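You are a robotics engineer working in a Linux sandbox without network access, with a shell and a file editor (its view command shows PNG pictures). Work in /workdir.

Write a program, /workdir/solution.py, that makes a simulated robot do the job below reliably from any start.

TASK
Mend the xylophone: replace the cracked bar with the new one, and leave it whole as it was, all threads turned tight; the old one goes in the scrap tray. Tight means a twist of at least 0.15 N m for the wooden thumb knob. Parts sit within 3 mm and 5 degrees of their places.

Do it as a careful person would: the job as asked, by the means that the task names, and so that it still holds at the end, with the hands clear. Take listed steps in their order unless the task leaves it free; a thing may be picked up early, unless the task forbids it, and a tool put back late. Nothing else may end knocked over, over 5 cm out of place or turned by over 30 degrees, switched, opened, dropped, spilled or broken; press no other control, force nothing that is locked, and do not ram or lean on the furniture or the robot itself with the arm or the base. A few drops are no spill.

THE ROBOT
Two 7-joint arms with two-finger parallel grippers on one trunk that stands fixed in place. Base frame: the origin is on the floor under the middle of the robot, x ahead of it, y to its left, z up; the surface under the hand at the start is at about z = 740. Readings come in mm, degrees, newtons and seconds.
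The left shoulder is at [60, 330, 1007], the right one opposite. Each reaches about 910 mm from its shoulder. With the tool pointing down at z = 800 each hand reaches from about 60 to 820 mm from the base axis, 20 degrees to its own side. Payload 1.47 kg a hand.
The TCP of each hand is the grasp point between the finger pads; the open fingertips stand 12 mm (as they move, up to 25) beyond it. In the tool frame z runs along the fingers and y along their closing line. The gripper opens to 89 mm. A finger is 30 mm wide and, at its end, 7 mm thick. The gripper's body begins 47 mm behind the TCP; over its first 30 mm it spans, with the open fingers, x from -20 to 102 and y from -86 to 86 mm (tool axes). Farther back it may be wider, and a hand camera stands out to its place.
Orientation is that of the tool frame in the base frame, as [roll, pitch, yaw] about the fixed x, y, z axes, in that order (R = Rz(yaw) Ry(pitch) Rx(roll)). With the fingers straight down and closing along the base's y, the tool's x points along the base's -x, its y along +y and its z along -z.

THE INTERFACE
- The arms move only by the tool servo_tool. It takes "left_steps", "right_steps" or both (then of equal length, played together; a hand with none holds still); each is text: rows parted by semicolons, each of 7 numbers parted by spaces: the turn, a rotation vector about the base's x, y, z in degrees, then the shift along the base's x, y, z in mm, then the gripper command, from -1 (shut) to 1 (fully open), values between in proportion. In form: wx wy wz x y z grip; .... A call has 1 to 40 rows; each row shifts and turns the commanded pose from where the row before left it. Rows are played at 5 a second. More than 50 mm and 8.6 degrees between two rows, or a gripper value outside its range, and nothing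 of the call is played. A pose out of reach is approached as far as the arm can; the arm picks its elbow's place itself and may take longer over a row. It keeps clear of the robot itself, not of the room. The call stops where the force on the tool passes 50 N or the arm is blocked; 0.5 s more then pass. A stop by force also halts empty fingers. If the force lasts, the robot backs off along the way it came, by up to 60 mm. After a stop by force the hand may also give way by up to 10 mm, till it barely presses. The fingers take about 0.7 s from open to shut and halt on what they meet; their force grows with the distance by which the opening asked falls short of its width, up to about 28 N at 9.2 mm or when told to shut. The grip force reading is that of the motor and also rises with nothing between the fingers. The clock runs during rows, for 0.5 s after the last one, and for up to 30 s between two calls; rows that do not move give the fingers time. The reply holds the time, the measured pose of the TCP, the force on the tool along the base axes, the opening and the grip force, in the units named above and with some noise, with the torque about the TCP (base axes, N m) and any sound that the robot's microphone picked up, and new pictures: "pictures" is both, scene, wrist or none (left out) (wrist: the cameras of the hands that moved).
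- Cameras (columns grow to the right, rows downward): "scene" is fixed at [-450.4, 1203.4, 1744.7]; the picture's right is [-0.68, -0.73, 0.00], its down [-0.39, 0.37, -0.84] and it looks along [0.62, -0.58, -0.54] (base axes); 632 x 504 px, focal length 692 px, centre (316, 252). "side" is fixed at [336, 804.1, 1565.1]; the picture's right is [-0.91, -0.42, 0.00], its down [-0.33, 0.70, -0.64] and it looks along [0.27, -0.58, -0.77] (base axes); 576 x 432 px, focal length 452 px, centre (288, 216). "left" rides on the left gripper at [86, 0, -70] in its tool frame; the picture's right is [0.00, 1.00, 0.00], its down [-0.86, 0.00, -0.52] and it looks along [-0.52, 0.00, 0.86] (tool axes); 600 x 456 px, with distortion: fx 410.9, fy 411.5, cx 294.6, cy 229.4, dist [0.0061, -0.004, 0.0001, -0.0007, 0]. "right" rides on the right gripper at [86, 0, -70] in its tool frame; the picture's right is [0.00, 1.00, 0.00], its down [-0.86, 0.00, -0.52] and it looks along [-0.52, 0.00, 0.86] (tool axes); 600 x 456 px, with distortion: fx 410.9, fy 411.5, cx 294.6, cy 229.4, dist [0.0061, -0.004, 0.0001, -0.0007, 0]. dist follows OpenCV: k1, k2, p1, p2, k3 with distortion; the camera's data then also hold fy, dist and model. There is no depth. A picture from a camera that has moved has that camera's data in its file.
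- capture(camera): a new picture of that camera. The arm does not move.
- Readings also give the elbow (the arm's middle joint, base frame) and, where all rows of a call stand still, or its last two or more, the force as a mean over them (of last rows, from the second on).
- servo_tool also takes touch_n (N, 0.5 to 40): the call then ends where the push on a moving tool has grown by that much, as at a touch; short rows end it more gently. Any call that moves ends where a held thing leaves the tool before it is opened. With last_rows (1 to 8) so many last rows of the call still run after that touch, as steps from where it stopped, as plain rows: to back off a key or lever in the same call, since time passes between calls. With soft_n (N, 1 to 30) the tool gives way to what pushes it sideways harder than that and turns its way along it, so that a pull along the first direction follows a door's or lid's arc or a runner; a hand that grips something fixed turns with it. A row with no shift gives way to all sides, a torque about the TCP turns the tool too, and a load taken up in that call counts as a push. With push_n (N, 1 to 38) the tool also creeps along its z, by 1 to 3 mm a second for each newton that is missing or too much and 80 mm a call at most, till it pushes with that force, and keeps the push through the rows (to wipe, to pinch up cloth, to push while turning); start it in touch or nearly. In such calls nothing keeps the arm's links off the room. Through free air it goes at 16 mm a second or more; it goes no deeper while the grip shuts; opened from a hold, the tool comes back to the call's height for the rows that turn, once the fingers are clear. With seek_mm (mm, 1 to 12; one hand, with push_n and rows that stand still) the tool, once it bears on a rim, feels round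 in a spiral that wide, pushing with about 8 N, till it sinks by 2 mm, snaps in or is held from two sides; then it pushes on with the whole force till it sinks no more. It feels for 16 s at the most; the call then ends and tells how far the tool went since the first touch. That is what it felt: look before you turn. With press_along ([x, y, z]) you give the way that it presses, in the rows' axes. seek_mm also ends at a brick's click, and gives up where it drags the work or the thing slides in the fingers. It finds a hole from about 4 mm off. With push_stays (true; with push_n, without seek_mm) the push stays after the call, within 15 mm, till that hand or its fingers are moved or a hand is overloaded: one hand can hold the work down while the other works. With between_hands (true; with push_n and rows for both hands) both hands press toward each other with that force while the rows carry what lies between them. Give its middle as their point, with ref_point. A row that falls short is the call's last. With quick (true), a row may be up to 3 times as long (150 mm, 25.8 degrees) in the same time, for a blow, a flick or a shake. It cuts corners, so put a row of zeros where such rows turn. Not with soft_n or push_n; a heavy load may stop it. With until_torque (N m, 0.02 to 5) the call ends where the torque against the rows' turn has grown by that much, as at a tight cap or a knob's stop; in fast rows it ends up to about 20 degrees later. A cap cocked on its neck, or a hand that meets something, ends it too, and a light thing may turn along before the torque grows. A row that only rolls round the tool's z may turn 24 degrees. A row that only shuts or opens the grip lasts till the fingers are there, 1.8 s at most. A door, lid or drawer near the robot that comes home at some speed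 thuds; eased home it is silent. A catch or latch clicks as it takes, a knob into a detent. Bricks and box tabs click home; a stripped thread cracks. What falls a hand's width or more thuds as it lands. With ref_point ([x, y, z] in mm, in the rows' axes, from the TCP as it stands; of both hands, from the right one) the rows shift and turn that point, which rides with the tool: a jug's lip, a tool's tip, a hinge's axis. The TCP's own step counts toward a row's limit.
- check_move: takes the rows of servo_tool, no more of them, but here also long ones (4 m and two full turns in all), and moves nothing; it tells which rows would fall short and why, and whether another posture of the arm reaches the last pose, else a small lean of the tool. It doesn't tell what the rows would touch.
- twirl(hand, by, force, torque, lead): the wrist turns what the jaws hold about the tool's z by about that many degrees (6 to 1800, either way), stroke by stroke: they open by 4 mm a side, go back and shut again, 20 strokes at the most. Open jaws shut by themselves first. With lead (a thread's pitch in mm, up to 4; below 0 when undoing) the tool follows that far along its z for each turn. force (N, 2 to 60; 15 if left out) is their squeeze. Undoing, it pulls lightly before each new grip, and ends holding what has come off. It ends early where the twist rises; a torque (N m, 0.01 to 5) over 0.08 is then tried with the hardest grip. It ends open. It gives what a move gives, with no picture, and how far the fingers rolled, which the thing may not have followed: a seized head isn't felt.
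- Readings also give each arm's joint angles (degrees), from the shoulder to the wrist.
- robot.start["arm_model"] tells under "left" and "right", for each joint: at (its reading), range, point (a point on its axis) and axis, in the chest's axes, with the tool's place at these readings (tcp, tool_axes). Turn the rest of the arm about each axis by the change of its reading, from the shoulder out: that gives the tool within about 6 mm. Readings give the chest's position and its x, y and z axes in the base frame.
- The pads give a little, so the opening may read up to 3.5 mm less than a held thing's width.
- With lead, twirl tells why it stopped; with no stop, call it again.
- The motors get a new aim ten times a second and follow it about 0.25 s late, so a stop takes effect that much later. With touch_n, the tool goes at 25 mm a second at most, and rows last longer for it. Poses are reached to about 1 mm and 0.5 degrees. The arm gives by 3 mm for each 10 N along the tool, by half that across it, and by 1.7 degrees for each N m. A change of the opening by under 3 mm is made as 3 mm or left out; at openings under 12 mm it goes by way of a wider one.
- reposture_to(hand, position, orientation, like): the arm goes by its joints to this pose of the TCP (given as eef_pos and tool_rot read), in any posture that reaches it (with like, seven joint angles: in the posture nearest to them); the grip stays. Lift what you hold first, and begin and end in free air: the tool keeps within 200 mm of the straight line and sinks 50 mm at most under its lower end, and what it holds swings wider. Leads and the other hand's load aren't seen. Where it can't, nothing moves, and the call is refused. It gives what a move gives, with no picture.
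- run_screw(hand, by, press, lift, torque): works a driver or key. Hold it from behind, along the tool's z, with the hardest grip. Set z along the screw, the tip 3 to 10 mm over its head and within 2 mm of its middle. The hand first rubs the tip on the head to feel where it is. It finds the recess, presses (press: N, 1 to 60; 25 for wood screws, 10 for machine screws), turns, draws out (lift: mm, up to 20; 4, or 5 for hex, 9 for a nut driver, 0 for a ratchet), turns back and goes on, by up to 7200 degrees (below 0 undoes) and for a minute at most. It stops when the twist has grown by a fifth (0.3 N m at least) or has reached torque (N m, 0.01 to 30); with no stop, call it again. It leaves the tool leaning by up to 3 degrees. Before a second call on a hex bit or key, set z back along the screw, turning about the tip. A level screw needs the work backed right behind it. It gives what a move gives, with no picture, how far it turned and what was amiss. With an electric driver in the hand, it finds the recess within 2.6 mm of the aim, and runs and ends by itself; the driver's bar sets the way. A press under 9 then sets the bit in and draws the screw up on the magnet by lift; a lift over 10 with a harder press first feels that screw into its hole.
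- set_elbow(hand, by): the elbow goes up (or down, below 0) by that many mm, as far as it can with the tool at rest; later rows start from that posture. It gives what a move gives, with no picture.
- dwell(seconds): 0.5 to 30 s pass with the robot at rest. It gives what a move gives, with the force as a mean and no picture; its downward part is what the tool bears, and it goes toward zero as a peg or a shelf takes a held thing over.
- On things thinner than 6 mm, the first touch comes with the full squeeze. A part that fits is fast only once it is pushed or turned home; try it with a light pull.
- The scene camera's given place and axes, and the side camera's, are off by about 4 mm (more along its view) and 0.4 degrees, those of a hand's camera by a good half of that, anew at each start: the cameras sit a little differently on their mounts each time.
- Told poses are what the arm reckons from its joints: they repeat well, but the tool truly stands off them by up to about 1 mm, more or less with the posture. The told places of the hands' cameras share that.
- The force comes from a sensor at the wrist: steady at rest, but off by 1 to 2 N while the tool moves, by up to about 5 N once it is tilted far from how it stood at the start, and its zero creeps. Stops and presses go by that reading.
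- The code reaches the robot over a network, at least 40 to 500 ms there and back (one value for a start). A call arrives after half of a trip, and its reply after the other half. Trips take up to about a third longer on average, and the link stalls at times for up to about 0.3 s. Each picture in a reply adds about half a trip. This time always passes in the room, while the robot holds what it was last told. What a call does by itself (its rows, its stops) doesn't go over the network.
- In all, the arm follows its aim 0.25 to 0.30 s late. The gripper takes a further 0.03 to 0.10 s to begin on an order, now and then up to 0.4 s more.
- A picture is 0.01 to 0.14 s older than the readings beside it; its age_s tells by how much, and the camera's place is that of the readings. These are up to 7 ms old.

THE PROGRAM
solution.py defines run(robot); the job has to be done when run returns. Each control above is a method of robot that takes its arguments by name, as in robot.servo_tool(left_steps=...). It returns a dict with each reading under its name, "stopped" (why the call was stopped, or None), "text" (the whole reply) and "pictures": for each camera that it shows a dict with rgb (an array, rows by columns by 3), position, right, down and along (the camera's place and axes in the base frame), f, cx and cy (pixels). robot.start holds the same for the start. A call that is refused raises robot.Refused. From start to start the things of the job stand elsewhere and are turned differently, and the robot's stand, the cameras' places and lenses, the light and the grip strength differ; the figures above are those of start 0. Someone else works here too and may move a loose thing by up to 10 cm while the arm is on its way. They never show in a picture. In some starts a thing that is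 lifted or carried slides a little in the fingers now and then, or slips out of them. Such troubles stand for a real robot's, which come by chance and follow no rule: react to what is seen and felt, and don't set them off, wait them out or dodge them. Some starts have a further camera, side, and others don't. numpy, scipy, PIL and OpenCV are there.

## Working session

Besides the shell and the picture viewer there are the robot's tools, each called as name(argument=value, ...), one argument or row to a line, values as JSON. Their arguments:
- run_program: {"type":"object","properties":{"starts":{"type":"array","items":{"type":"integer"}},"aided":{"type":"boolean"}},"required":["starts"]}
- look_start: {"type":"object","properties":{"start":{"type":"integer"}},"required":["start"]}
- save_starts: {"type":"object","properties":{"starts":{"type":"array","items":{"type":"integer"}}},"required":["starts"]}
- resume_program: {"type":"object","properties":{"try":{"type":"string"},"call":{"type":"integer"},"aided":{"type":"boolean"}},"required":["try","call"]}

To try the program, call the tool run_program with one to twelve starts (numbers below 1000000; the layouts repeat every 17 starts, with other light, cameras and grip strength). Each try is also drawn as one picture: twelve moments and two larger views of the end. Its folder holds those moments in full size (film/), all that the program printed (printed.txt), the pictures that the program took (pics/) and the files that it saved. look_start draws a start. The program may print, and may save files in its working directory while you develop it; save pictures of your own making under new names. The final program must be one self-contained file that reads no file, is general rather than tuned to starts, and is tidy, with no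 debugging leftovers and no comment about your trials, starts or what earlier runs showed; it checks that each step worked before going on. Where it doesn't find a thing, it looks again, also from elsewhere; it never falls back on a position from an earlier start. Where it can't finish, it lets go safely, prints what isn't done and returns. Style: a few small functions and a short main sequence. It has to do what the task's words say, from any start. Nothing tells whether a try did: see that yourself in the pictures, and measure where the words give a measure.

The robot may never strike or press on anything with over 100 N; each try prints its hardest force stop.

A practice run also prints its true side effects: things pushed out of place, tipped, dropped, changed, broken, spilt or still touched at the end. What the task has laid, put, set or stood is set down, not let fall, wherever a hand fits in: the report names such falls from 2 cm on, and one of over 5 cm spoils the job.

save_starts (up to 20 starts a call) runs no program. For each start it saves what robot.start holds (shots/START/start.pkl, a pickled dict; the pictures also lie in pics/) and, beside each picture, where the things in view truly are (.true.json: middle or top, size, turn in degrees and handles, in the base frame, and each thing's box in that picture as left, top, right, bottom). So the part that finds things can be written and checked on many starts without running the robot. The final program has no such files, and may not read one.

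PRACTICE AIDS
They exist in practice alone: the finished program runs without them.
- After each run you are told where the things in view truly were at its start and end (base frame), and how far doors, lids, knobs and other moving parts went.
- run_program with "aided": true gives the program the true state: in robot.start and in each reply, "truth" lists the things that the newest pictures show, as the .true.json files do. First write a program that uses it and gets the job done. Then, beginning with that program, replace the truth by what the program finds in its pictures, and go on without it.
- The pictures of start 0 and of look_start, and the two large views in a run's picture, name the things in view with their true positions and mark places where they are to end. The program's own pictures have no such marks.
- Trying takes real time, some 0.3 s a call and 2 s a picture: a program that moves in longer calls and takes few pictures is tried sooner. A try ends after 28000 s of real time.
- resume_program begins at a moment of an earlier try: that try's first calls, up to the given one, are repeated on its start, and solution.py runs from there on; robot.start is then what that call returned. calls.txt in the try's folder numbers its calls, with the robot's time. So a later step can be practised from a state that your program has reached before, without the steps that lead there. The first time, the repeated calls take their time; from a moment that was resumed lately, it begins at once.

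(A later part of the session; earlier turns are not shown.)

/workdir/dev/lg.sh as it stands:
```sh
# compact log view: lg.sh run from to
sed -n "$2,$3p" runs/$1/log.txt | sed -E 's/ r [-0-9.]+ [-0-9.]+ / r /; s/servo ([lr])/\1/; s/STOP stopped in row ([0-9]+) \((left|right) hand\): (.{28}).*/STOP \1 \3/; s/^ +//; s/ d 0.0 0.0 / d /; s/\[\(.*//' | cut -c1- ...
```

run_program(
  starts=[1,2,3,4,5,6,7,8,9,10,13,15],
  aided=true,
)

```text
start 1: the program ran to its end; ended at 987 s after 478 calls; force stops 0; side effects: none; picture: runs/018_start1/film.png
truly, at the start (base frame, mm): toy xylophone middle [676.0, 78.0, 765.0], turned -90.0 degrees; red bar middle [676.0, 186.0, 776.0], turned -90.0 degrees; orange bar middle [676.0, 132.0, 776.0], turned -90.0 degrees; yellow bar middle [676.0, 78.0, 776.0], turned -90.0 degrees; new bar middle [668.0, 365.0, 758.0], turned -100.0 degrees; blue bar middle [676.0, -30.0, 776.0], turned -90.0 degrees; wooden thumb knob middle [626.0, 186.0, 790.0], turned -90.0 degrees; wooden thumb knob middle [726.0, 186.0, 790.0], turned -90.0 degrees; wooden thumb knob middle [629.0, 132.0, 790.0], turned -90.0 degrees; wooden thumb knob middle [723.0, 132.0, 790.0], turned -90.0 degrees; wooden thumb knob middle [632.0, 78.0, 790.0], turned -90.0 degrees; wooden thumb knob middle [719.0, 78.0, 790.0], turned -90.0 degrees; wooden thumb knob middle [636.0, 24.0, 790.0], turned -90.0 degrees; wooden thumb knob middle [716.0, 24.0, 790.0], turned -90.0 degrees; wooden thumb knob middle [639.0, -30.0, 790.0], turned -90.0 degrees; wooden thumb knob middle [713.0, -30.0, 790.0], turned -90.0 degrees
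truly, at the end (base frame, mm): toy xylophone middle [649.0, 87.0, 765.0], turned -92.0 degrees; red bar middle [653.0, 195.0, 776.0], turned -92.0 degrees; orange bar middle [651.0, 141.0, 776.0], turned -92.0 degrees; yellow bar middle [649.0, 87.0, 776.0], turned -92.0 degrees; new bar middle [648.0, 33.0, 776.0], turned -92.0 degrees; blue bar middle [645.0, -21.0, 776.0], turned -92.0 degrees; wooden thumb knob middle [603.0, 197.0, 790.0], turned -92.0 degrees; wooden thumb knob middle [703.0, 193.0, 790.0], turned -92.0 degrees; wooden thumb knob middle [605.0, 142.0, 790.0], turned -92.0 degrees; wooden thumb knob middle [698.0, 139.0, 790.0], turned -92.0 degrees; wooden thumb knob middle [606.0, 88.0, 790.0], turned -92.0 degrees; wooden thumb knob middle [693.0, 85.0, 790.0], turned -92.0 degrees; wooden thumb knob middle [524.0, 2.0, 748.0], turned 57.0 degrees; wooden thumb knob middle [528.0, 62.0, 748.0], turned 140.0 degrees; wooden thumb knob middle [608.0, -20.0, 790.0], turned -92.0 degrees; wooden thumb knob middle [682.0, -23.0, 790.0], turned -92.0 degrees
Stopped: a knob does not go onto its stud. Not done: screwing the far knob tight, screwing the near knob tight, putting the xylophone back in its place.

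start 2: the program ran to its end; ended at 565 s after 252 calls; force stops 0; side effects: none; picture: runs/018_start2/film.png
truly, at the start (base frame, mm): toy xylophone middle [605.0, 7.0, 765.0], turned -90.0 degrees; red bar middle [605.0, 115.0, 776.0], turned -90.0 degrees; orange bar middle [605.0, 61.0, 776.0], turned -90.0 degrees; yellow bar middle [605.0, 7.0, 776.0], turned -90.0 degrees; new bar middle [602.0, 309.0, 758.0], turned -101.0 degrees; blue bar middle [605.0, -101.0, 776.0], turned -90.0 degrees; wooden thumb knob middle [555.0, 115.0, 790.0], turned -90.0 degrees; wooden thumb knob middle [655.0, 115.0, 790.0], turned -90.0 degrees; wooden thumb knob middle [559.0, 61.0, 790.0], turned -90.0 degrees; wooden thumb knob middle [652.0, 61.0, 790.0], turned -90.0 degrees; wooden thumb knob middle [562.0, 7.0, 790.0], turned -90.0 degrees; wooden thumb knob middle [649.0, 7.0, 790.0], turned -90.0 degrees; wooden thumb knob middle [565.0, -47.0, 790.0], turned -90.0 degrees; wooden thumb knob middle [646.0, -47.0, 790.0], turned -90.0 degrees; wooden thumb knob middle [568.0, -101.0, 790.0], turned -90.0 degrees; wooden thumb knob middle [643.0, -101.0, 790.0], turned -90.0 degrees
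truly, at the end (base frame, mm): toy xylophone middle [604.0, 8.0, 765.0], turned -91.0 degrees; red bar middle [605.0, 116.0, 776.0], turned -91.0 degrees; orange bar middle [605.0, 62.0, 776.0], turned -91.0 degrees; yellow bar middle [604.0, 8.0, 776.0], turned -91.0 degrees; new bar middle [604.0, -45.0, 776.0], turned -90.0 degrees; blue bar middle [603.0, -100.0, 776.0], turned -91.0 degrees; wooden thumb knob middle [555.0, 117.0, 790.0], turned -90.0 degrees; wooden thumb knob middle [655.0, 116.0, 790.0], turned -90.0 degrees; wooden thumb knob middle [558.0, 63.0, 790.0], turned -90.0 degrees; wooden thumb knob middle [651.0, 62.0, 790.0], turned -90.0 degrees; wooden thumb knob middle [561.0, 9.0, 790.0], turned -90.0 degrees; wooden thumb knob middle [648.0, 8.0, 790.0], turned -90.0 degrees; wooden thumb knob middle [563.0, -45.0, 790.0], turned 50.0 degrees; wooden thumb knob middle [644.0, -46.0, 790.0], turned 44.0 degrees; wooden thumb knob middle [566.0, -99.0, 790.0], turned -90.0 degrees; wooden thumb knob middle [640.0, -100.0, 790.0], turned -90.0 degrees
The xylophone is mended.

start 3: the program ran to its end; ended at 333 s after 133 calls; force stops 0; side effects: none; picture: runs/018_start3/film.png
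truly, at the start (base frame, mm): toy xylophone middle [638.0, 117.0, 765.0], turned -98.0 degrees; red bar middle [652.0, 224.0, 776.0], turned -98.0 degrees; orange bar middle [645.0, 171.0, 776.0], turned -98.0 degrees; yellow bar middle [638.0, 117.0, 776.0], turned -98.0 degrees; new bar middle [640.0, 405.0, 758.0], turned -94.0 degrees; blue bar middle [623.0, 10.0, 776.0], turned -98.0 degrees; wooden thumb knob middle [603.0, 231.0, 790.0], turned -98.0 degrees; wooden thumb knob middle [701.0, 217.0, 790.0], turned -98.0 degrees; wooden thumb knob middle [599.0, 177.0, 790.0], turned -98.0 degrees; wooden thumb knob middle [691.0, 164.0, 790.0], turned -98.0 degrees; wooden thumb knob middle [594.0, 123.0, 790.0], turned -98.0 degrees; wooden thumb knob middle [681.0, 111.0, 790.0], turned -98.0 degrees; wooden thumb knob middle [590.0, 69.0, 790.0], turned -98.0 degrees; wooden thumb knob middle [670.0, 58.0, 790.0], turned -98.0 degrees; wooden thumb knob middle [586.0, 15.0, 790.0], turned -98.0 degrees; wooden thumb knob middle [660.0, 5.0, 790.0], turned -98.0 degrees
truly, at the end (base frame, mm): toy xylophone middle [636.0, 117.0, 765.0], turned -97.0 degrees; red bar middle [650.0, 224.0, 776.0], turned -97.0 degrees; orange bar middle [643.0, 170.0, 776.0], turned -97.0 degrees; yellow bar middle [636.0, 117.0, 776.0], turned -97.0 degrees; new bar middle [640.0, 405.0, 758.0], turned -94.0 degrees; blue bar middle [623.0, 10.0, 776.0], turned -97.0 degrees; wooden thumb knob middle [600.0, 230.0, 790.0], turned -97.0 degrees; wooden thumb knob middle [699.0, 218.0, 790.0], turned -97.0 degrees; wooden thumb knob middle [597.0, 176.0, 790.0], turned -97.0 degrees; wooden thumb knob middle [689.0, 165.0, 790.0], turned -97.0 degrees; wooden thumb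 knob middle [593.0, 122.0, 790.0], turned -97.0 degrees; wooden thumb knob middle [679.0, 111.0, 790.0], turned -97.0 degrees; wooden thumb knob middle [496.0, 50.0, 748.0], turned 45.0 degrees; wooden thumb knob middle [507.0, 111.0, 748.0], turned 44.0 degrees; wooden thumb knob middle [586.0, 14.0, 790.0], turned -97.0 degrees; wooden thumb knob middle [660.0, 5.0, 790.0], turned -97.0 degrees
Stopped: the xylophone was not found. Not done: scrapping the cracked bar, fitting the new bar, screwing the far knob tight, screwing the near knob tight, putting the xylophone back in its place.

start 4: the program ran to its end; ended at 410 s after 181 calls; force stops 0; side effects: none; picture: runs/018_start4/film.png
truly, at the start (base frame, mm): toy xylophone middle [570.0, 113.0, 765.0], turned -90.0 degrees; red bar middle [570.0, 221.0, 776.0], turned -90.0 degrees; orange bar middle [570.0, 167.0, 776.0], turned -90.0 degrees; yellow bar middle [570.0, 113.0, 776.0], turned -90.0 degrees; new bar middle [576.0, 410.0, 758.0], turned -98.0 degrees; blue bar middle [570.0, 5.0, 776.0], turned -90.0 degrees; wooden thumb knob middle [520.0, 221.0, 790.0], turned -90.0 degrees; wooden thumb knob middle [620.0, 221.0, 790.0], turned -90.0 degrees; wooden thumb knob middle [523.0, 167.0, 790.0], turned -90.0 degrees; wooden thumb knob middle [617.0, 167.0, 790.0], turned -90.0 degrees; wooden thumb knob middle [526.0, 113.0, 790.0], turned -90.0 degrees; wooden thumb knob middle [613.0, 113.0, 790.0], turned -90.0 degrees; wooden thumb knob middle [530.0, 59.0, 790.0], turned -90.0 degrees; wooden thumb knob middle [610.0, 59.0, 790.0], turned -90.0 degrees; wooden thumb knob middle [533.0, 5.0, 790.0], turned -90.0 degrees; wooden thumb knob middle [607.0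, 5.0, 790.0], turned -90.0 degrees
truly, at the end (base frame, mm): toy xylophone middle [570.0, 113.0, 765.0], turned -90.0 degrees; red bar middle [570.0, 221.0, 776.0], turned -90.0 degrees; orange bar middle [570.0, 167.0, 776.0], turned -90.0 degrees; yellow bar middle [570.0, 113.0, 776.0], turned -90.0 degrees; new bar middle [576.0, 410.0, 758.0], turned -98.0 degrees; blue bar middle [571.0, 5.0, 776.0], turned -90.0 degrees; wooden thumb knob middle [520.0, 221.0, 790.0], turned -90.0 degrees; wooden thumb knob middle [620.0, 221.0, 790.0], turned -90.0 degrees; wooden thumb knob middle [524.0, 167.0, 790.0], turned -90.0 degrees; wooden thumb knob middle [617.0, 167.0, 790.0], turned -90.0 degrees; wooden thumb knob middle [527.0, 113.0, 790.0], turned -90.0 degrees; wooden thumb knob middle [614.0, 113.0, 790.0], turned -90.0 degrees; wooden thumb knob middle [440.0, 26.0, 748.0], turned 53.0 degrees; wooden thumb knob middle [441.0, 90.0, 748.0], turned 50.0 degrees; wooden thumb knob middle [534.0, 5.0, 790.0], turned -90.0 degrees; wooden thumb knob middle [608.0, 5.0, 790.0], turned -90.0 degrees
Stopped: the cracked bar does not get into the tray. Not done: scrapping the cracked bar, fitting the new bar, screwing the far knob tight, screwing the near knob tight, putting the xylophone back in its place.

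start 5: the program ran to its end; ended at 579 s after 270 calls; force stops 0; side effects: none; picture: runs/018_start5/film.png
truly, at the start (base frame, mm): toy xylophone middle [641.0, 113.0, 765.0], turned -90.0 degrees; red bar middle [641.0, 221.0, 776.0], turned -90.0 degrees; orange bar middle [641.0, 167.0, 776.0], turned -90.0 degrees; yellow bar middle [641.0, 113.0, 776.0], turned -90.0 degrees; new bar middle [630.0, 398.0, 758.0], turned -92.0 degrees; blue bar middle [641.0, 5.0, 776.0], turned -90.0 degrees; wooden thumb knob middle [591.0, 221.0, 790.0], turned -90.0 degrees; wooden thumb knob middle [690.0, 221.0, 790.0], turned -90.0 degrees; wooden thumb knob middle [594.0, 167.0, 790.0], turned -90.0 degrees; wooden thumb knob middle [687.0, 167.0, 790.0], turned -90.0 degrees; wooden thumb knob middle [597.0, 113.0, 790.0], turned -90.0 degrees; wooden thumb knob middle [684.0, 113.0, 790.0], turned -90.0 degrees; wooden thumb knob middle [600.0, 59.0, 790.0], turned -90.0 degrees; wooden thumb knob middle [681.0, 59.0, 790.0], turned -90.0 degrees; wooden thumb knob middle [603.0, 5.0, 790.0], turned -90.0 degrees; wooden thumb knob middle [678.0, 5.0, 790.0], turned -90.0 degrees
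truly, at the end (base frame, mm): toy xylophone middle [643.0, 112.0, 765.0], turned -89.0 degrees; red bar middle [641.0, 220.0, 776.0], turned -89.0 degrees; orange bar middle [642.0, 166.0, 776.0], turned -89.0 degrees; yellow bar middle [643.0, 112.0, 776.0], turned -89.0 degrees; new bar middle [645.0, 58.0, 776.0], turned -89.0 degrees; blue bar middle [645.0, 4.0, 776.0], turned -89.0 degrees; wooden thumb knob middle [591.0, 219.0, 790.0], turned -89.0 degrees; wooden thumb knob middle [691.0, 221.0, 790.0], turned -89.0 degrees; wooden thumb knob middle [596.0, 165.0, 790.0], turned -89.0 degrees; wooden thumb knob middle [689.0, 167.0, 790.0], turned -89.0 degrees; wooden thumb knob middle [600.0, 111.0, 790.0], turned -89.0 degrees; wooden thumb knob middle [687.0, 112.0, 790.0], turned -89.0 degrees; wooden thumb knob middle [604.0, 57.0, 790.0], turned 57.0 degrees; wooden thumb knob middle [685.0, 58.0, 790.0], turned 74.0 degrees; wooden thumb knob middle [608.0, 3.0, 790.0], turned -89.0 degrees; wooden thumb knob middle [683.0, 4.0, 790.0], turned -89.0 degrees
The xylophone is mended.

start 6: the program ran to its end; ended at 538 s after 243 calls; force stops 0; side effects: none; picture: runs/018_start6/film.png
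truly, at the start (base frame, mm): toy xylophone middle [676.0, 148.0, 765.0], turned -90.0 degrees; red bar middle [676.0, 256.0, 776.0], turned -90.0 degrees; orange bar middle [676.0, 202.0, 776.0], turned -90.0 degrees; yellow bar middle [676.0, 148.0, 776.0], turned -90.0 degrees; new bar middle [672.0, 450.0, 758.0], turned -83.0 degrees; blue bar middle [676.0, 40.0, 776.0], turned -90.0 degrees; wooden thumb knob middle [626.0, 256.0, 790.0], turned -90.0 degrees; wooden thumb knob middle [726.0, 256.0, 790.0], turned -90.0 degrees; wooden thumb knob middle [629.0, 202.0, 790.0], turned -90.0 degrees; wooden thumb knob middle [723.0, 202.0, 790.0], turned -90.0 degrees; wooden thumb knob middle [632.0, 148.0, 790.0], turned -90.0 degrees; wooden thumb knob middle [719.0, 148.0, 790.0], turned -90.0 degrees; wooden thumb knob middle [636.0, 94.0, 790.0], turned -90.0 degrees; wooden thumb knob middle [716.0, 94.0, 790.0], turned -90.0 degrees; wooden thumb knob middle [639.0, 40.0, 790.0], turned -90.0 degrees; wooden thumb knob middle [713.0, 40.0, 790.0], turned -90.0 degrees
truly, at the end (base frame, mm): toy xylophone middle [676.0, 151.0, 765.0], turned -90.0 degrees; red bar middle [677.0, 259.0, 776.0], turned -90.0 degrees; orange bar middle [676.0, 205.0, 776.0], turned -90.0 degrees; yellow bar middle [676.0, 151.0, 776.0], turned -90.0 degrees; new bar middle [676.0, 97.0, 776.0], turned -90.0 degrees; blue bar middle [676.0, 43.0, 776.0], turned -90.0 degrees; wooden thumb knob middle [627.0, 259.0, 790.0], turned -90.0 degrees; wooden thumb knob middle [726.0, 259.0, 790.0], turned -90.0 degrees; wooden thumb knob middle [630.0, 205.0, 790.0], turned -90.0 degrees; wooden thumb knob middle [723.0, 205.0, 790.0], turned -90.0 degrees; wooden thumb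 knob middle [633.0, 151.0, 790.0], turned -90.0 degrees; wooden thumb knob middle [720.0, 151.0, 790.0], turned -90.0 degrees; wooden thumb knob middle [635.0, 97.0, 790.0], turned 70.0 degrees; wooden thumb knob middle [716.0, 97.0, 790.0], turned 84.0 degrees; wooden thumb knob middle [638.0, 43.0, 790.0], turned -90.0 degrees; wooden thumb knob middle [713.0, 43.0, 790.0], turned -90.0 degrees
The xylophone is mended.

start 7: the program ran to its end; ended at 605 s after 278 calls; force stops 0; side effects: none; picture: runs/018_start7/film.png
truly, at the start (base frame, mm): toy xylophone middle [641.0, 43.0, 765.0], turned -90.0 degrees; red bar middle [641.0, 151.0, 776.0], turned -90.0 degrees; orange bar middle [641.0, 97.0, 776.0], turned -90.0 degrees; yellow bar middle [641.0, 43.0, 776.0], turned -90.0 degrees; new bar middle [611.0, 332.0, 758.0], turned -74.0 degrees; blue bar middle [641.0, -65.0, 776.0], turned -90.0 degrees; wooden thumb knob middle [591.0, 151.0, 790.0], turned -90.0 degrees; wooden thumb knob middle [690.0, 151.0, 790.0], turned -90.0 degrees; wooden thumb knob middle [594.0, 97.0, 790.0], turned -90.0 degrees; wooden thumb knob middle [687.0, 97.0, 790.0], turned -90.0 degrees; wooden thumb knob middle [597.0, 43.0, 790.0], turned -90.0 degrees; wooden thumb knob middle [684.0, 43.0, 790.0], turned -90.0 degrees; wooden thumb knob middle [600.0, -11.0, 790.0], turned -90.0 degrees; wooden thumb knob middle [681.0, -11.0, 790.0], turned -90.0 degrees; wooden thumb knob middle [603.0, -65.0, 790.0], turned -90.0 degrees; wooden thumb knob middle [678.0, -65.0, 790.0], turned -90.0 degrees
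truly, at the end (base frame, mm): toy xylophone middle [636.0, 41.0, 765.0], turned -91.0 degrees; red bar middle [637.0, 149.0, 776.0], turned -91.0 degrees; orange bar middle [636.0, 95.0, 776.0], turned -91.0 degrees; yellow bar middle [636.0, 41.0, 776.0], turned -91.0 degrees; new bar middle [634.0, -14.0, 776.0], turned -91.0 degrees; blue bar middle [635.0, -67.0, 776.0], turned -91.0 degrees; wooden thumb knob middle [587.0, 149.0, 790.0], turned -90.0 degrees; wooden thumb knob middle [687.0, 148.0, 790.0], turned -90.0 degrees; wooden thumb knob middle [590.0, 95.0, 790.0], turned -90.0 degrees; wooden thumb knob middle [683.0, 94.0, 790.0], turned -90.0 degrees; wooden thumb knob middle [592.0, 41.0, 790.0], turned -90.0 degrees; wooden thumb knob middle [679.0, 40.0, 790.0], turned -90.0 degrees; wooden thumb knob middle [595.0, -13.0, 790.0], turned 57.0 degrees; wooden thumb knob middle [676.0, -14.0, 790.0], turned 28.0 degrees; wooden thumb knob middle [598.0, -67.0, 790.0], turned -90.0 degrees; wooden thumb knob middle [672.0, -68.0, 790.0], turned -90.0 degrees
The xylophone is mended.

start 8: the program ran to its end; ended at 502 s after 233 calls; force stops 0; side effects: none; picture: runs/018_start8/film.png
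truly, at the start (base frame, mm): toy xylophone middle [641.0, 255.0, 765.0], turned -90.0 degrees; red bar middle [641.0, 363.0, 776.0], turned -90.0 degrees; orange bar middle [641.0, 309.0, 776.0], turned -90.0 degrees; yellow bar middle [641.0, 255.0, 776.0], turned -90.0 degrees; new bar middle [619.0, 545.0, 758.0], turned -108.0 degrees; blue bar middle [641.0, 147.0, 776.0], turned -90.0 degrees; wooden thumb knob middle [591.0, 363.0, 790.0], turned -90.0 degrees; wooden thumb knob middle [690.0, 363.0, 790.0], turned -90.0 degrees; wooden thumb knob middle [594.0, 309.0, 790.0], turned -90.0 degrees; wooden thumb knob middle [687.0, 309.0, 790.0], turned -90.0 degrees; wooden thumb knob middle [597.0, 255.0, 790.0], turned -90.0 degrees; wooden thumb knob middle [684.0, 255.0, 790.0], turned -90.0 degrees; wooden thumb knob middle [600.0, 201.0, 790.0], turned -90.0 degrees; wooden thumb knob middle [681.0, 201.0, 790.0], turned -90.0 degrees; wooden thumb knob middle [603.0, 147.0, 790.0], turned -90.0 degrees; wooden thumb knob middle [678.0, 147.0, 790.0], turned -90.0 degrees
truly, at the end (base frame, mm): toy xylophone middle [642.0, 253.0, 765.0], turned -89.0 degrees; red bar middle [641.0, 361.0, 776.0], turned -89.0 degrees; orange bar middle [641.0, 307.0, 776.0], turned -89.0 degrees; yellow bar middle [642.0, 253.0, 776.0], turned -89.0 degrees; new bar middle [642.0, 199.0, 776.0], turned -89.0 degrees; blue bar middle [643.0, 145.0, 776.0], turned -89.0 degrees; wooden thumb knob middle [591.0, 360.0, 790.0], turned -89.0 degrees; wooden thumb knob middle [690.0, 361.0, 790.0], turned -89.0 degrees; wooden thumb knob middle [595.0, 306.0, 790.0], turned -89.0 degrees; wooden thumb knob middle [688.0, 307.0, 790.0], turned -89.0 degrees; wooden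 thumb knob middle [598.0, 252.0, 790.0], turned -89.0 degrees; wooden thumb knob middle [685.0, 253.0, 790.0], turned -89.0 degrees; wooden thumb knob middle [512.0, 170.0, 748.0], turned 53.0 degrees; wooden thumb knob middle [480.0, 291.0, 748.0], turned 51.0 degrees; wooden thumb knob middle [605.0, 145.0, 790.0], turned -89.0 degrees; wooden thumb knob middle [680.0, 145.0, 790.0], turned -89.0 degrees
Stopped: a knob does not go onto its stud. Not done: screwing the far knob tight, screwing the near knob tight, putting the xylophone back in its place.

start 9: the program ran to its end; ended at 573 s after 257 calls; force stops 0; side effects: none; picture: runs/018_start9/film.png
truly, at the start (base frame, mm): toy xylophone middle [641.0, 113.0, 765.0], turned -90.0 degrees; red bar middle [641.0, 221.0, 776.0], turned -90.0 degrees; orange bar middle [641.0, 167.0, 776.0], turned -90.0 degrees; yellow bar middle [641.0, 113.0, 776.0], turned -90.0 degrees; new bar middle [636.0, 413.0, 758.0], turned -62.0 degrees; blue bar middle [641.0, 5.0, 776.0], turned -90.0 degrees; wooden thumb knob middle [591.0, 221.0, 790.0], turned -90.0 degrees; wooden thumb knob middle [690.0, 221.0, 790.0], turned -90.0 degrees; wooden thumb knob middle [594.0, 167.0, 790.0], turned -90.0 degrees; wooden thumb knob middle [687.0, 167.0, 790.0], turned -90.0 degrees; wooden thumb knob middle [597.0, 113.0, 790.0], turned -90.0 degrees; wooden thumb knob middle [684.0, 113.0, 790.0], turned -90.0 degrees; wooden thumb knob middle [600.0, 59.0, 790.0], turned -90.0 degrees; wooden thumb knob middle [681.0, 59.0, 790.0], turned -90.0 degrees; wooden thumb knob middle [603.0, 5.0, 790.0], turned -90.0 degrees; wooden thumb knob middle [678.0, 5.0, 790.0], turned -90.0 degrees
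truly, at the end (base frame, mm): toy xylophone middle [641.0, 114.0, 765.0], turned -90.0 degrees; red bar middle [640.0, 222.0, 776.0], turned -90.0 degrees; orange bar middle [641.0, 168.0, 776.0], turned -90.0 degrees; yellow bar middle [641.0, 114.0, 776.0], turned -90.0 degrees; new bar middle [642.0, 61.0, 776.0], turned -90.0 degrees; blue bar middle [642.0, 6.0, 776.0], turned -90.0 degrees; wooden thumb knob middle [591.0, 222.0, 790.0], turned -90.0 degrees; wooden thumb knob middle [690.0, 223.0, 790.0], turned -90.0 degrees; wooden thumb knob middle [594.0, 168.0, 790.0], turned -90.0 degrees; wooden thumb knob middle [687.0, 169.0, 790.0], turned -90.0 degrees; wooden thumb knob middle [597.0, 114.0, 790.0], turned -90.0 degrees; wooden thumb knob middle [684.0, 115.0, 790.0], turned -90.0 degrees; wooden thumb knob middle [601.0, 60.0, 790.0], turned 60.0 degrees; wooden thumb knob middle [682.0, 61.0, 790.0], turned 55.0 degrees; wooden thumb knob middle [604.0, 6.0, 790.0], turned -90.0 degrees; wooden thumb knob middle [679.0, 7.0, 790.0], turned -90.0 degrees
The xylophone is mended.

start 10: the program ran to its end; ended at 256 s after 118 calls; force stops 0; side effects: none; picture: runs/018_start10/film.png
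truly, at the start (base frame, mm): toy xylophone middle [676.0, 78.0, 765.0], turned -90.0 degrees; red bar middle [676.0, 186.0, 776.0], turned -90.0 degrees; orange bar middle [676.0, 132.0, 776.0], turned -90.0 degrees; yellow bar middle [676.0, 78.0, 776.0], turned -90.0 degrees; new bar middle [679.0, 379.0, 758.0], turned -87.0 degrees; blue bar middle [676.0, -30.0, 776.0], turned -90.0 degrees; wooden thumb knob middle [626.0, 186.0, 790.0], turned -90.0 degrees; wooden thumb knob middle [726.0, 186.0, 790.0], turned -90.0 degrees; wooden thumb knob middle [629.0, 132.0, 790.0], turned -90.0 degrees; wooden thumb knob middle [723.0, 132.0, 790.0], turned -90.0 degrees; wooden thumb knob middle [632.0, 78.0, 790.0], turned -90.0 degrees; wooden thumb knob middle [719.0, 78.0, 790.0], turned -90.0 degrees; wooden thumb knob middle [636.0, 24.0, 790.0], turned -90.0 degrees; wooden thumb knob middle [716.0, 24.0, 790.0], turned -90.0 degrees; wooden thumb knob middle [639.0, -30.0, 790.0], turned -90.0 degrees; wooden thumb knob middle [713.0, -30.0, 790.0], turned -90.0 degrees
truly, at the end (base frame, mm): toy xylophone middle [656.0, 89.0, 765.0], turned -90.0 degrees; red bar middle [655.0, 197.0, 776.0], turned -90.0 degrees; orange bar middle [655.0, 143.0, 776.0], turned -90.0 degrees; yellow bar middle [656.0, 89.0, 776.0], turned -90.0 degrees; new bar middle [679.0, 379.0, 758.0], turned -87.0 degrees; blue bar middle [656.0, -19.0, 776.0], turned -90.0 degrees; wooden thumb knob middle [606.0, 197.0, 790.0], turned -90.0 degrees; wooden thumb knob middle [705.0, 197.0, 790.0], turned -90.0 degrees; wooden thumb knob middle [609.0, 143.0, 790.0], turned -90.0 degrees; wooden thumb knob middle [702.0, 143.0, 790.0], turned -90.0 degrees; wooden thumb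 knob middle [612.0, 89.0, 790.0], turned -90.0 degrees; wooden thumb knob middle [699.0, 89.0, 790.0], turned -90.0 degrees; wooden thumb knob middle [526.0, 3.0, 748.0], turned 53.0 degrees; wooden thumb knob middle [696.0, 35.0, 790.0], turned -90.0 degrees; wooden thumb knob middle [618.0, -19.0, 790.0], turned -90.0 degrees; wooden thumb knob middle [693.0, -19.0, 790.0], turned -90.0 degrees
Stopped: a knob of the cracked bar does not come off. Not done: taking the far knob off, scrapping the cracked bar, fitting the new bar, screwing the far knob tight, screwing the near knob tight, putting the xylophone back in its place.

start 13: the program ran to its end; ended at 604 s after 268 calls; force stops 0; side effects: none; picture: runs/018_start13/film.png
truly, at the start (base frame, mm): toy xylophone middle [711.0, 184.0, 765.0], turned -90.0 degrees; red bar middle [711.0, 292.0, 776.0], turned -90.0 degrees; orange bar middle [711.0, 238.0, 776.0], turned -90.0 degrees; yellow bar middle [711.0, 184.0, 776.0], turned -90.0 degrees; new bar middle [710.0, 469.0, 758.0], turned -100.0 degrees; blue bar middle [711.0, 76.0, 776.0], turned -90.0 degrees; wooden thumb knob middle [662.0, 292.0, 790.0], turned -90.0 degrees; wooden thumb knob middle [761.0, 292.0, 790.0], turned -90.0 degrees; wooden thumb knob middle [665.0, 238.0, 790.0], turned -90.0 degrees; wooden thumb knob middle [758.0, 238.0, 790.0], turned -90.0 degrees; wooden thumb knob middle [668.0, 184.0, 790.0], turned -90.0 degrees; wooden thumb knob middle [755.0, 184.0, 790.0], turned -90.0 degrees; wooden thumb knob middle [671.0, 130.0, 790.0], turned -90.0 degrees; wooden thumb knob middle [752.0, 130.0, 790.0], turned -90.0 degrees; wooden thumb knob middle [674.0, 76.0, 790.0], turned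 -90.0 degrees; wooden thumb knob middle [749.0, 76.0, 790.0], turned -90.0 degrees
truly, at the end (base frame, mm): toy xylophone middle [710.0, 189.0, 765.0], turned -89.0 degrees; red bar middle [709.0, 297.0, 776.0], turned -89.0 degrees; orange bar middle [709.0, 243.0, 776.0], turned -89.0 degrees; yellow bar middle [710.0, 189.0, 776.0], turned -89.0 degrees; new bar middle [711.0, 136.0, 776.0], turned -89.0 degrees; blue bar middle [711.0, 81.0, 776.0], turned -89.0 degrees; wooden thumb knob middle [659.0, 296.0, 790.0], turned -89.0 degrees; wooden thumb knob middle [759.0, 297.0, 790.0], turned -89.0 degrees; wooden thumb knob middle [663.0, 242.0, 790.0], turned -89.0 degrees; wooden thumb knob middle [756.0, 243.0, 790.0], turned -89.0 degrees; wooden thumb knob middle [667.0, 188.0, 790.0], turned -89.0 degrees; wooden thumb knob middle [754.0, 189.0, 790.0], turned -89.0 degrees; wooden thumb knob middle [670.0, 134.0, 790.0], turned 62.0 degrees; wooden thumb knob middle [751.0, 135.0, 790.0], turned -30.0 degrees; wooden thumb knob middle [674.0, 80.0, 790.0], turned -89.0 degrees; wooden thumb knob middle [749.0, 81.0, 790.0], turned -89.0 degrees
The xylophone is mended.

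start 15: the program ran to its end; ended at 874 s after 519 calls; force stops 0; side effects: none; picture: runs/018_start15/film.png
truly, at the start (base frame, mm): toy xylophone middle [641.0, 43.0, 765.0], turned -90.0 degrees; red bar middle [641.0, 151.0, 776.0], turned -90.0 degrees; orange bar middle [641.0, 97.0, 776.0], turned -90.0 degrees; yellow bar middle [641.0, 43.0, 776.0], turned -90.0 degrees; new bar middle [626.0, 341.0, 758.0], turned -106.0 degrees; blue bar middle [641.0, -65.0, 776.0], turned -90.0 degrees; wooden thumb knob middle [591.0, 151.0, 790.0], turned -90.0 degrees; wooden thumb knob middle [690.0, 151.0, 790.0], turned -90.0 degrees; wooden thumb knob middle [594.0, 97.0, 790.0], turned -90.0 degrees; wooden thumb knob middle [687.0, 97.0, 790.0], turned -90.0 degrees; wooden thumb knob middle [597.0, 43.0, 790.0], turned -90.0 degrees; wooden thumb knob middle [684.0, 43.0, 790.0], turned -90.0 degrees; wooden thumb knob middle [600.0, -11.0, 790.0], turned -90.0 degrees; wooden thumb knob middle [681.0, -11.0, 790.0], turned -90.0 degrees; wooden thumb knob middle [603.0, -65.0, 790.0], turned -90.0 degrees; wooden thumb knob middle [678.0, -65.0, 790.0], turned -90.0 degrees
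truly, at the end (base frame, mm): toy xylophone middle [630.0, 36.0, 765.0], turned -90.0 degrees; red bar middle [631.0, 144.0, 776.0], turned -90.0 degrees; orange bar middle [631.0, 90.0, 776.0], turned -90.0 degrees; yellow bar middle [630.0, 36.0, 776.0], turned -90.0 degrees; new bar middle [631.0, -18.0, 776.0], turned -90.0 degrees; blue bar middle [629.0, -72.0, 776.0], turned -90.0 degrees; wooden thumb knob middle [581.0, 144.0, 790.0], turned -90.0 degrees; wooden thumb knob middle [681.0, 143.0, 790.0], turned -90.0 degrees; wooden thumb knob middle [584.0, 90.0, 790.0], turned -90.0 degrees; wooden thumb knob middle [677.0, 89.0, 790.0], turned -90.0 degrees; wooden thumb knob middle [587.0, 36.0, 790.0], turned -90.0 degrees; wooden thumb knob middle [674.0, 35.0, 790.0], turned -90.0 degrees; wooden thumb knob middle [504.0, -42.0, 748.0], turned 54.0 degrees; wooden thumb knob middle [505.0, 15.0, 748.0], turned 176.0 degrees; wooden thumb knob middle [592.0, -72.0, 790.0], turned -90.0 degrees; wooden thumb knob middle [667.0, -73.0, 790.0], turned -90.0 degrees
Stopped: a knob does not go onto its stud. Not done: screwing the far knob tight, screwing the near knob tight, putting the xylophone back in its place.
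```

```bash
cd /workdir; grep -n "> put_on_knob" runs/018_start{1,8,15}/log.txt; n=$(grep -n "> put_on_knob" runs/018_start1/log.txt | head -1 | cut -d: -f1); sh dev/lg.sh 018_start1 $((n+14)) $((n+62)) 125
```

```text
runs/018_start1/log.txt:338:> put_on_knob (_, 40.30) 
runs/018_start8/log.txt:286:> put_on_knob (_, 40.30) 
runs/018_start15/log.txt:315:> put_on_knob (_, 40.30) 
< find  = [525.3 63.9 748. -0. 0. 0. ]
> pick_knob (left, [525.3 63.9 748. -0. 0. 0. ]) 
#175 433.1 l 1 d 0.0 0.0 | p 525.6 64.5 847.7 r -0.1 J7 63.3 F 0.4 -0.2 0.3 T -0.01 op 40.4 
#176 434.5 l 3 d -0.3 -0.6 -58.7 -9.3 | p 525.6 64.2 788.7 r -9.7 J7 56.6 F 0.1 -0.2 0.5 T -0.02 op 40.4 
#177 437.2 l 9 d -21.7 0.0 | p 525.5 63.6 767.4 r -9.7 J7 57.6 F 0.1 -0.6 0.8 T -0.02 op 40.4 
#178 438.5 l 1 d 0.0 0.0 | p 525.4 63.6 767.5 r -9.7 J7 57.6 F 0.2 -0.3 1.0 T -0.01 op 24.8 
#179 440.8 l 6 d 0.0 90.0 | p 525.6 63.7 767.8 r 80.6 J7 141.9 F 0.2 -0.2 0.3 T -0.01 op 35.2 
#180 442.1 l 1 d 0.0 0.0 | p 525.5 63.6 767.8 r 80.5 J7 141.9 F 0.1 -0.4 0.5 T -0.02 op 24.8 
< pick_knob  = True
> start_thread (left, xylophone, 40.30) 
> over_stud (left, xylophone, 40.30) 
#181 443.8 l 4 d 65.2 0.0 | p 525.1 63.3 832.7 r 80.5 J7 138.5 F 0.6 -0.6 0.5 T -0.02 op 24.8 
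#182 446.3 l 8 d 170.3 -32.0 0.3 5.5 | p 682.4 32.7 831.6 r 85.6 J7 135.5 F 0.3 0.4 0.4 T -0.02 op 24.8 
#183 capture left 
< match (pic183, xylophone) = ([655.1 31.5 776. 0. 0. -4. ], 0.16)
< fit ((pic183), (red, orange, yellow, blue)) = ([654.9 31.1 776.1 -0. 0. -0.4], [1.6 1. 3.5 0.3 0.1 0. ], 20.51)
< over_stud  = True
#184 448.4 l 3 d 12.8 -1.9 -5.5 8.5 | p 684.2 34.1 832.2 r 86.1 J7 135.7 F 0.6 -0.2 -0.1 T -0.01 op 24.8 
#185 449.5 l 3 d 11.0 -3.3 -6.1 8.0 | p 684.2 34.5 831.2 r 86.6 J7 136.2 F 0.5 -0.1 0.5 T -0.01 op 24.8 
#186 450.5 l 3 d 11.0 -3.7 -5.1 7.5 | p 684.2 34.5 831.2 r 87.3 J7 137.0 F 0.3 0.1 0.4 T -0.02 op 24.8 
#187 452.9 l 9 d -20.1 0.0 | p 684.7 34.5 817.8 r 87.3 J7 137.1 F 0.3 -0.4 1.2 T -0.01 op 24.8 STOP 8 the force on the tool c
#188 457.8 l 19 d 1.7 -288.0 | p 685.2 34.2 819.2 r 159.6 J7 -150.7 F 0.3 -0.4 0.6 T -0.02 op 24.4 
#189 459.6 l 4 d 2.5 0.0 | p 685.1 34.3 821.1 r 159.6 J7 -150.7 F 0.1 -0.3 0.6 T -0.02 op 24.4 
#190 461.2 l 4 d 2.5 0.0 | p 684.8 34.4 824.4 r 159.6 J7 -150.8 F 0.6 -0.4 0.2 T -0.02 op 24.4 
#191 463.0 l 4 d 2.5 0.0 | p 684.8 34.4 826.3 r 159.6 J7 -150.8 F 0.1 -0.1 0.0 T -0.03 op 24.4 
> over_stud (left, xylophone, 40.30) 
#192 464.2 l 2 d 6.7 0.0 | p 684.4 34.4 832.6 r 159.6 J7 -150.9 F 0.5 -0.4 0.7 T -0.02 op 24.4 
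#193 465.6 l 40 d 10.8 -3.6 0.4 294.9 | p 685.4 36.2 833.5 r 166.9 J7 -143.8 F 0.2 -0.4 0.6 T -0.02 op 24.4 
#194 466.7 l 1 d 0.0 0.0 | p 685.2 36.0 833.3 r 166.8 J7 -143.9 F 0.1 -0.5 0.4 T -0.02 op 24.4 
#195 capture left 
< match (pic195, xylophone) = ([630.5 31.1 776. 0. 0. -4. ], 0.28)
< fit ((pic195), (red, orange, yellow, blue)) = ([623.3 31. 776. -0. -0. -0.3], [1.6 1. 3.5 0.3 0.1 0. ], 3.43)
< over_stud  = False
< start_thread  = False
> stand_knob (left, [525.3 63.9 748. -0. 0. 0. ]) 
#196 470.3 l 8 d -159.9 27.9 0.0 0.0 | p 525.5 64.8 833.8 r 167.0 J7 -119.6 F 0.2 -0.1 0.4 T -0.01 op 24.4 
#197 472.0 l 4 d -0.2 -0.9 -52.8 0.0 | p 525.2 63.2 780.4 r 166.9 J7 -119.1 F 0.2 -0.4 0.3 T -0.01 op 24.4 
#198 474.5 l 7 d -15.4 0.0 | p 525.4 63.2 767.0 r 167.0 J7 -119.2 F -0.3 -0.1 1.1 T -0.01 op 24.4 STOP 7 the force on the too
#199 475.8 l 1 d 0.0 0.0 | p 525.5 63.2 767.0 r 167.0 J7 -119.2 F 0.1 -0.1 0.8 T -0.02 op 40.0 
#200 477.7 l 5 d 93.0 0.0 | p 525.0 63.1 859.6 r 167.0 J7 -119.7 F 0.1 -0.3 0.6 T -0.02 op 40.0 
< stand_knob  = None
> draw_near (_) 
> find (left, xylophone) 
#201 483.9 l 27 d 129.9 -32.0 16.5 192.6 | p 655.5 32.2 875.2 r -0.3 J7 53.2 F 0.1 -0.4 0.3 T -0.02 op 40.0 
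#202 capture left 
< match (pic202, xylophone) = ([651.4 31.1 776. 0. 0. 0. ], 0.42)
< fit ((pic202), (red, orange, yellow, blue)) = ([654.8 30.9 776.3 0. -0. -0.4], [1.6 1. 3.5 0.3 0.1 0. ], 74.00)
< find  = [654.8 30.9 776.3 0. -0. -0.4]
< draw_near  = None
```

```bash
cd /workdir && sh dev/lg.sh 018_start8 296 330 125; echo ======; sh dev/lg.sh 018_start15 338 358 125; echo =====;  n=$(grep -n "> unscrew" runs/018_start10/log.txt | sed -n 2p | cut -d: -f1); sh dev/lg.sh 018_start10 $((n-4)) $((n+10)) 125
```

```text
#148 356.5 l 5 d -129.3 31.2 -28.2 -0.5 | p 513.4 229.7 848.5 r -0.1 J7 60.7 F 0.2 -0.3 0.6 T 0.01 op 40.0 
#149 capture left 
< match (pic149, knob) = ([513.9 229.5 748. 0. 0. 0. ], 0.99)
< fit ((pic149), (wood)) = ([513.7 229.5 748. -0. 0. 0. ], [-2.5 -0.9 1.6 0.2 0. 0.1], 18.00)
< find  = [513.7 229.5 748. -0. 0. 0. ]
> pick_knob (left, [513.7 229.5 748. -0. 0. 0. ]) 
#150 358.0 l 1 d 0.0 0.0 | p 513.5 229.8 848.6 r -0.1 J7 60.8 F -0.1 -0.2 0.2 T -0.01 op 40.0 
#151 359.4 l 3 d 0.2 -0.3 -59.6 -6.7 | p 513.5 229.4 789.0 r -6.9 J7 54.6 F -0.3 -0.3 0.6 T 0.0 op 40.0 
#152 362.0 l 9 d -22.0 0.0 | p 513.5 229.3 766.9 r -6.9 J7 54.7 F -0.2 -0.2 0.5 T 0.01 op 40.0 
#153 363.2 l 1 d 0.0 0.0 | p 513.4 229.3 767.1 r -6.9 J7 54.7 F -0.2 -0.2 0.6 T 0.01 op 24.8 
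#154 365.4 l 6 d 0.0 90.0 | p 513.7 229.5 767.0 r 83.2 J7 144.8 F -0.4 -0.1 0.5 T 0.0 op 34.8 
#155 366.7 l 1 d 0.0 0.0 | p 513.8 229.5 767.1 r 83.1 J7 144.7 F -0.5 0.0 0.6 T 0.0 op 24.8 
< pick_knob  = True
> start_thread (left, xylophone, 40.30) 
> over_stud (left, xylophone, 40.30) 
#156 368.3 l 4 d 65.9 0.0 | p 513.7 229.7 833.2 r 83.1 J7 144.0 F -0.1 -0.3 0.3 T 0.0 op 24.8 
#157 370.8 l 8 d 169.8 -31.0 -0.2 0.0 | p 683.4 198.3 833.0 r 83.1 J7 127.9 F -0.3 0.1 0.6 T 0.0 op 24.8 
#158 capture left 
< match (pic158, xylophone) = ([643.3 198.3 776. 0. 0. 0. ], 0.14)
< over_stud  = False
< start_thread  = False
> stand_knob (left, [513.7 229.5 748. -0. 0. 0. ]) 
#159 374.1 l 8 d -169.7 31.2 0.0 0.0 | p 514.2 230.2 833.0 r 83.2 J7 143.8 F -0.1 -0.1 0.3 T 0.0 op 24.8 
#160 375.7 l 4 d -0.5 -0.7 -52.0 0.0 | p 513.6 229.5 781.2 r 83.2 J7 144.5 F -0.2 -0.4 0.4 T 0.01 op 24.8 
#161 378.2 l 7 d -16.2 0.0 | p 514.0 229.4 767.3 r 83.1 J7 144.6 F -0.2 -0.2 0.7 T 0.01 op 24.8 STOP 7 the force on the tool 
#162 379.4 l 1 d 0.0 0.0 | p 514.1 229.5 767.3 r 83.2 J7 144.6 F -0.1 -0.1 0.7 T 0.0 op 39.6 
#163 381.3 l 5 d 92.7 0.0 | p 513.5 228.8 860.3 r 83.1 J7 143.5 F -0.4 0.2 0.6 T -0.01 op 39.6 
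< stand_knob  = None
> draw_near (_) 
> find (left, xylophone) 
#164 384.7 l 13 d 129.8 -30.5 15.6 -82.6 | p 643.7 199.5 875.7 r 0.8 J7 50.6 F -0.2 0.1 0.5 T 0.0 op 39.6 
#165 capture left 
< match (pic165, xylophone) = ([639.8 198.3 776. 0. 0. 0. ], 0.33)
< fit ((pic165), (red, orange, yellow, blue)) = ([643.1 198.2 775.9 -0. 0. 0.5], [-2.5 -0.9 1.6 0.2 0. 0.1], 60.39)
< find  = [643.1 198.2 775.9 -0. 0. 0.5]
======
> start_thread (left, xylophone, 40.30) 
> over_stud (left, xylophone, 40.30) 
#171 394.6 l 4 d 65.8 0.0 | p 503.8 18.4 833.4 r 66.5 J7 144.3 F 0.2 0.0 -0.5 T 0.0 op 24.1 
#172 396.6 l 8 d 169.9 -30.8 -0.4 -0.3 | p 645.6 -6.8 831.6 r 66.5 J7 123.3 F -0.1 -0.4 -0.3 T 0.0 op 24.1 
#173 capture left 
< match (pic173, xylophone) = ([633.4 -15.8 776. 0. 0. 0. ], 0.23)
< fit ((pic173), (red, orange, yellow, blue)) = ([633.9 -12.6 775.8 -0. 0. 0.1], [ 0.9 0.6 -2.7 0.1 0.1 0.1], 42.93)
< over_stud  = True
#174 398.3 l 4 d 28.6 -5.7 -5.8 20.7 | p 646.0 -6.4 831.9 r 67.0 J7 123.7 F -0.1 0.2 -0.5 T 0.0 op 24.1 
#175 399.2 l 4 d 28.2 -6.1 -6.1 20.2 | p 647.1 -5.9 831.7 r 68.0 J7 124.6 F 0.1 0.1 -0.2 T 0.0 op 24.1 
#176 400.2 l 4 d 27.1 -6.6 -5.9 19.2 | p 647.7 -5.6 831.0 r 69.0 J7 125.6 F 0.2 -0.1 -0.7 T 0.0 op 24.1 
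#177 402.7 l 9 d -20.2 0.0 | p 648.3 -5.4 811.6 r 69.0 J7 125.9 F 0.1 -0.2 0.0 T 0.0 op 24.1 
> over_stud (left, xylophone, 40.30) 
#178 403.8 l 2 d 21.4 0.0 | p 647.9 -5.2 832.9 r 69.0 J7 125.6 F 0.1 0.0 0.1 T 0.0 op 24.1 
#179 404.7 l 4 d 26.3 -7.3 0.1 18.4 | p 647.9 -5.1 833.0 r 69.5 J7 126.2 F 0.3 0.0 -0.2 T 0.0 op 24.1 
#180 capture left 
< match (pic180, xylophone) = ([633.9 -16. 776. 0. 0. 0. ], 0.23)
< fit ((pic180), (red, orange, yellow, blue)) = ([633.5 -12.6 775.8 -0. 0. 0.1], [ 0.9 0.6 -2.7 0.1 0.1 0.1], 43.18)
< over_stud  = True
#181 406.5 l 4 d 25.9 -7.4 -7.2 17.8 | p 649.4 -5.1 832.6 r 70.0 J7 126.5 F 0.0 0.0 -0.2 T 0.0 op 24.1 
#182 407.4 l 4 d 24.4 -7.4 -6.8 17.3 | p 650.6 -4.6 832.4 r 71.0 J7 127.3 F 0.3 -0.2 -0.2 T 0.0 op 24.1 
=====
< match (pic81, xylophone) = ([653.3 36.5 776. 0. 0. 0. ], 0.38)
< fit ((pic81), (red, orange, yellow, blue)) = ([656.6 36.3 776.3 0. 0. 0.1], [-1.1 0.4 0.2 0.4 0.1 0.1], 77.08)
< find  = [656.6 36.3 776.3 0. 0. 0.1]
< draw_near  = None
> unscrew (left, [696.9 36.4 809.3 0. -0. 0. ]) 
#82 187.0 l 1 d 0.0 0.0 | p 657.0 36.1 876.1 r 0.0 J7 53.8 F -0.3 -0.2 0.0 T 0.0 op 35.5 
#83 191.5 l 28 d 39.9 0.3 -38.8 -197.7 | p 684.1 37.6 851.0 r -131.4 J7 -82.3 F -0.1 -0.2 -0.2 T 0.0 op 35.5 
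#84 192.7 l 10 d 12.8 -1.2 -13.7 -66.3 | p 685.4 38.1 848.8 r -140.0 J7 -91.2 F 0.0 -0.3 0.0 T -0.01 op 35.5 
#85 193.9 l 9 d 11.5 -1.7 -11.5 -57.7 | p 686.5 39.0 848.1 r -147.6 J7 -99.0 F -0.1 0.0 0.2 T 0.0 op 35.5 
#86 197.5 l 16 d -38.8 0.0 | p 687.6 38.6 820.0 r -147.6 J7 -98.5 F 0.3 -1.2 -0.1 T -0.01 op 35.5 STOP 14 the force on the to
< unscrew  = False
#87 198.5 l 1 d 0.0 0.0 | p 687.3 38.9 820.4 r -147.6 J7 -98.3 F 1.2 -1.2 0.5 T 0.0 op 35.5 
#88 200.1 l 3 d 39.6 0.0 | p 686.7 41.3 860.2 r -147.5 J7 -99.5 F 0.1 -0.1 -0.4 T -0.01 op 35.5 
> draw_near (_) 
> find (left, xylophone) 
```

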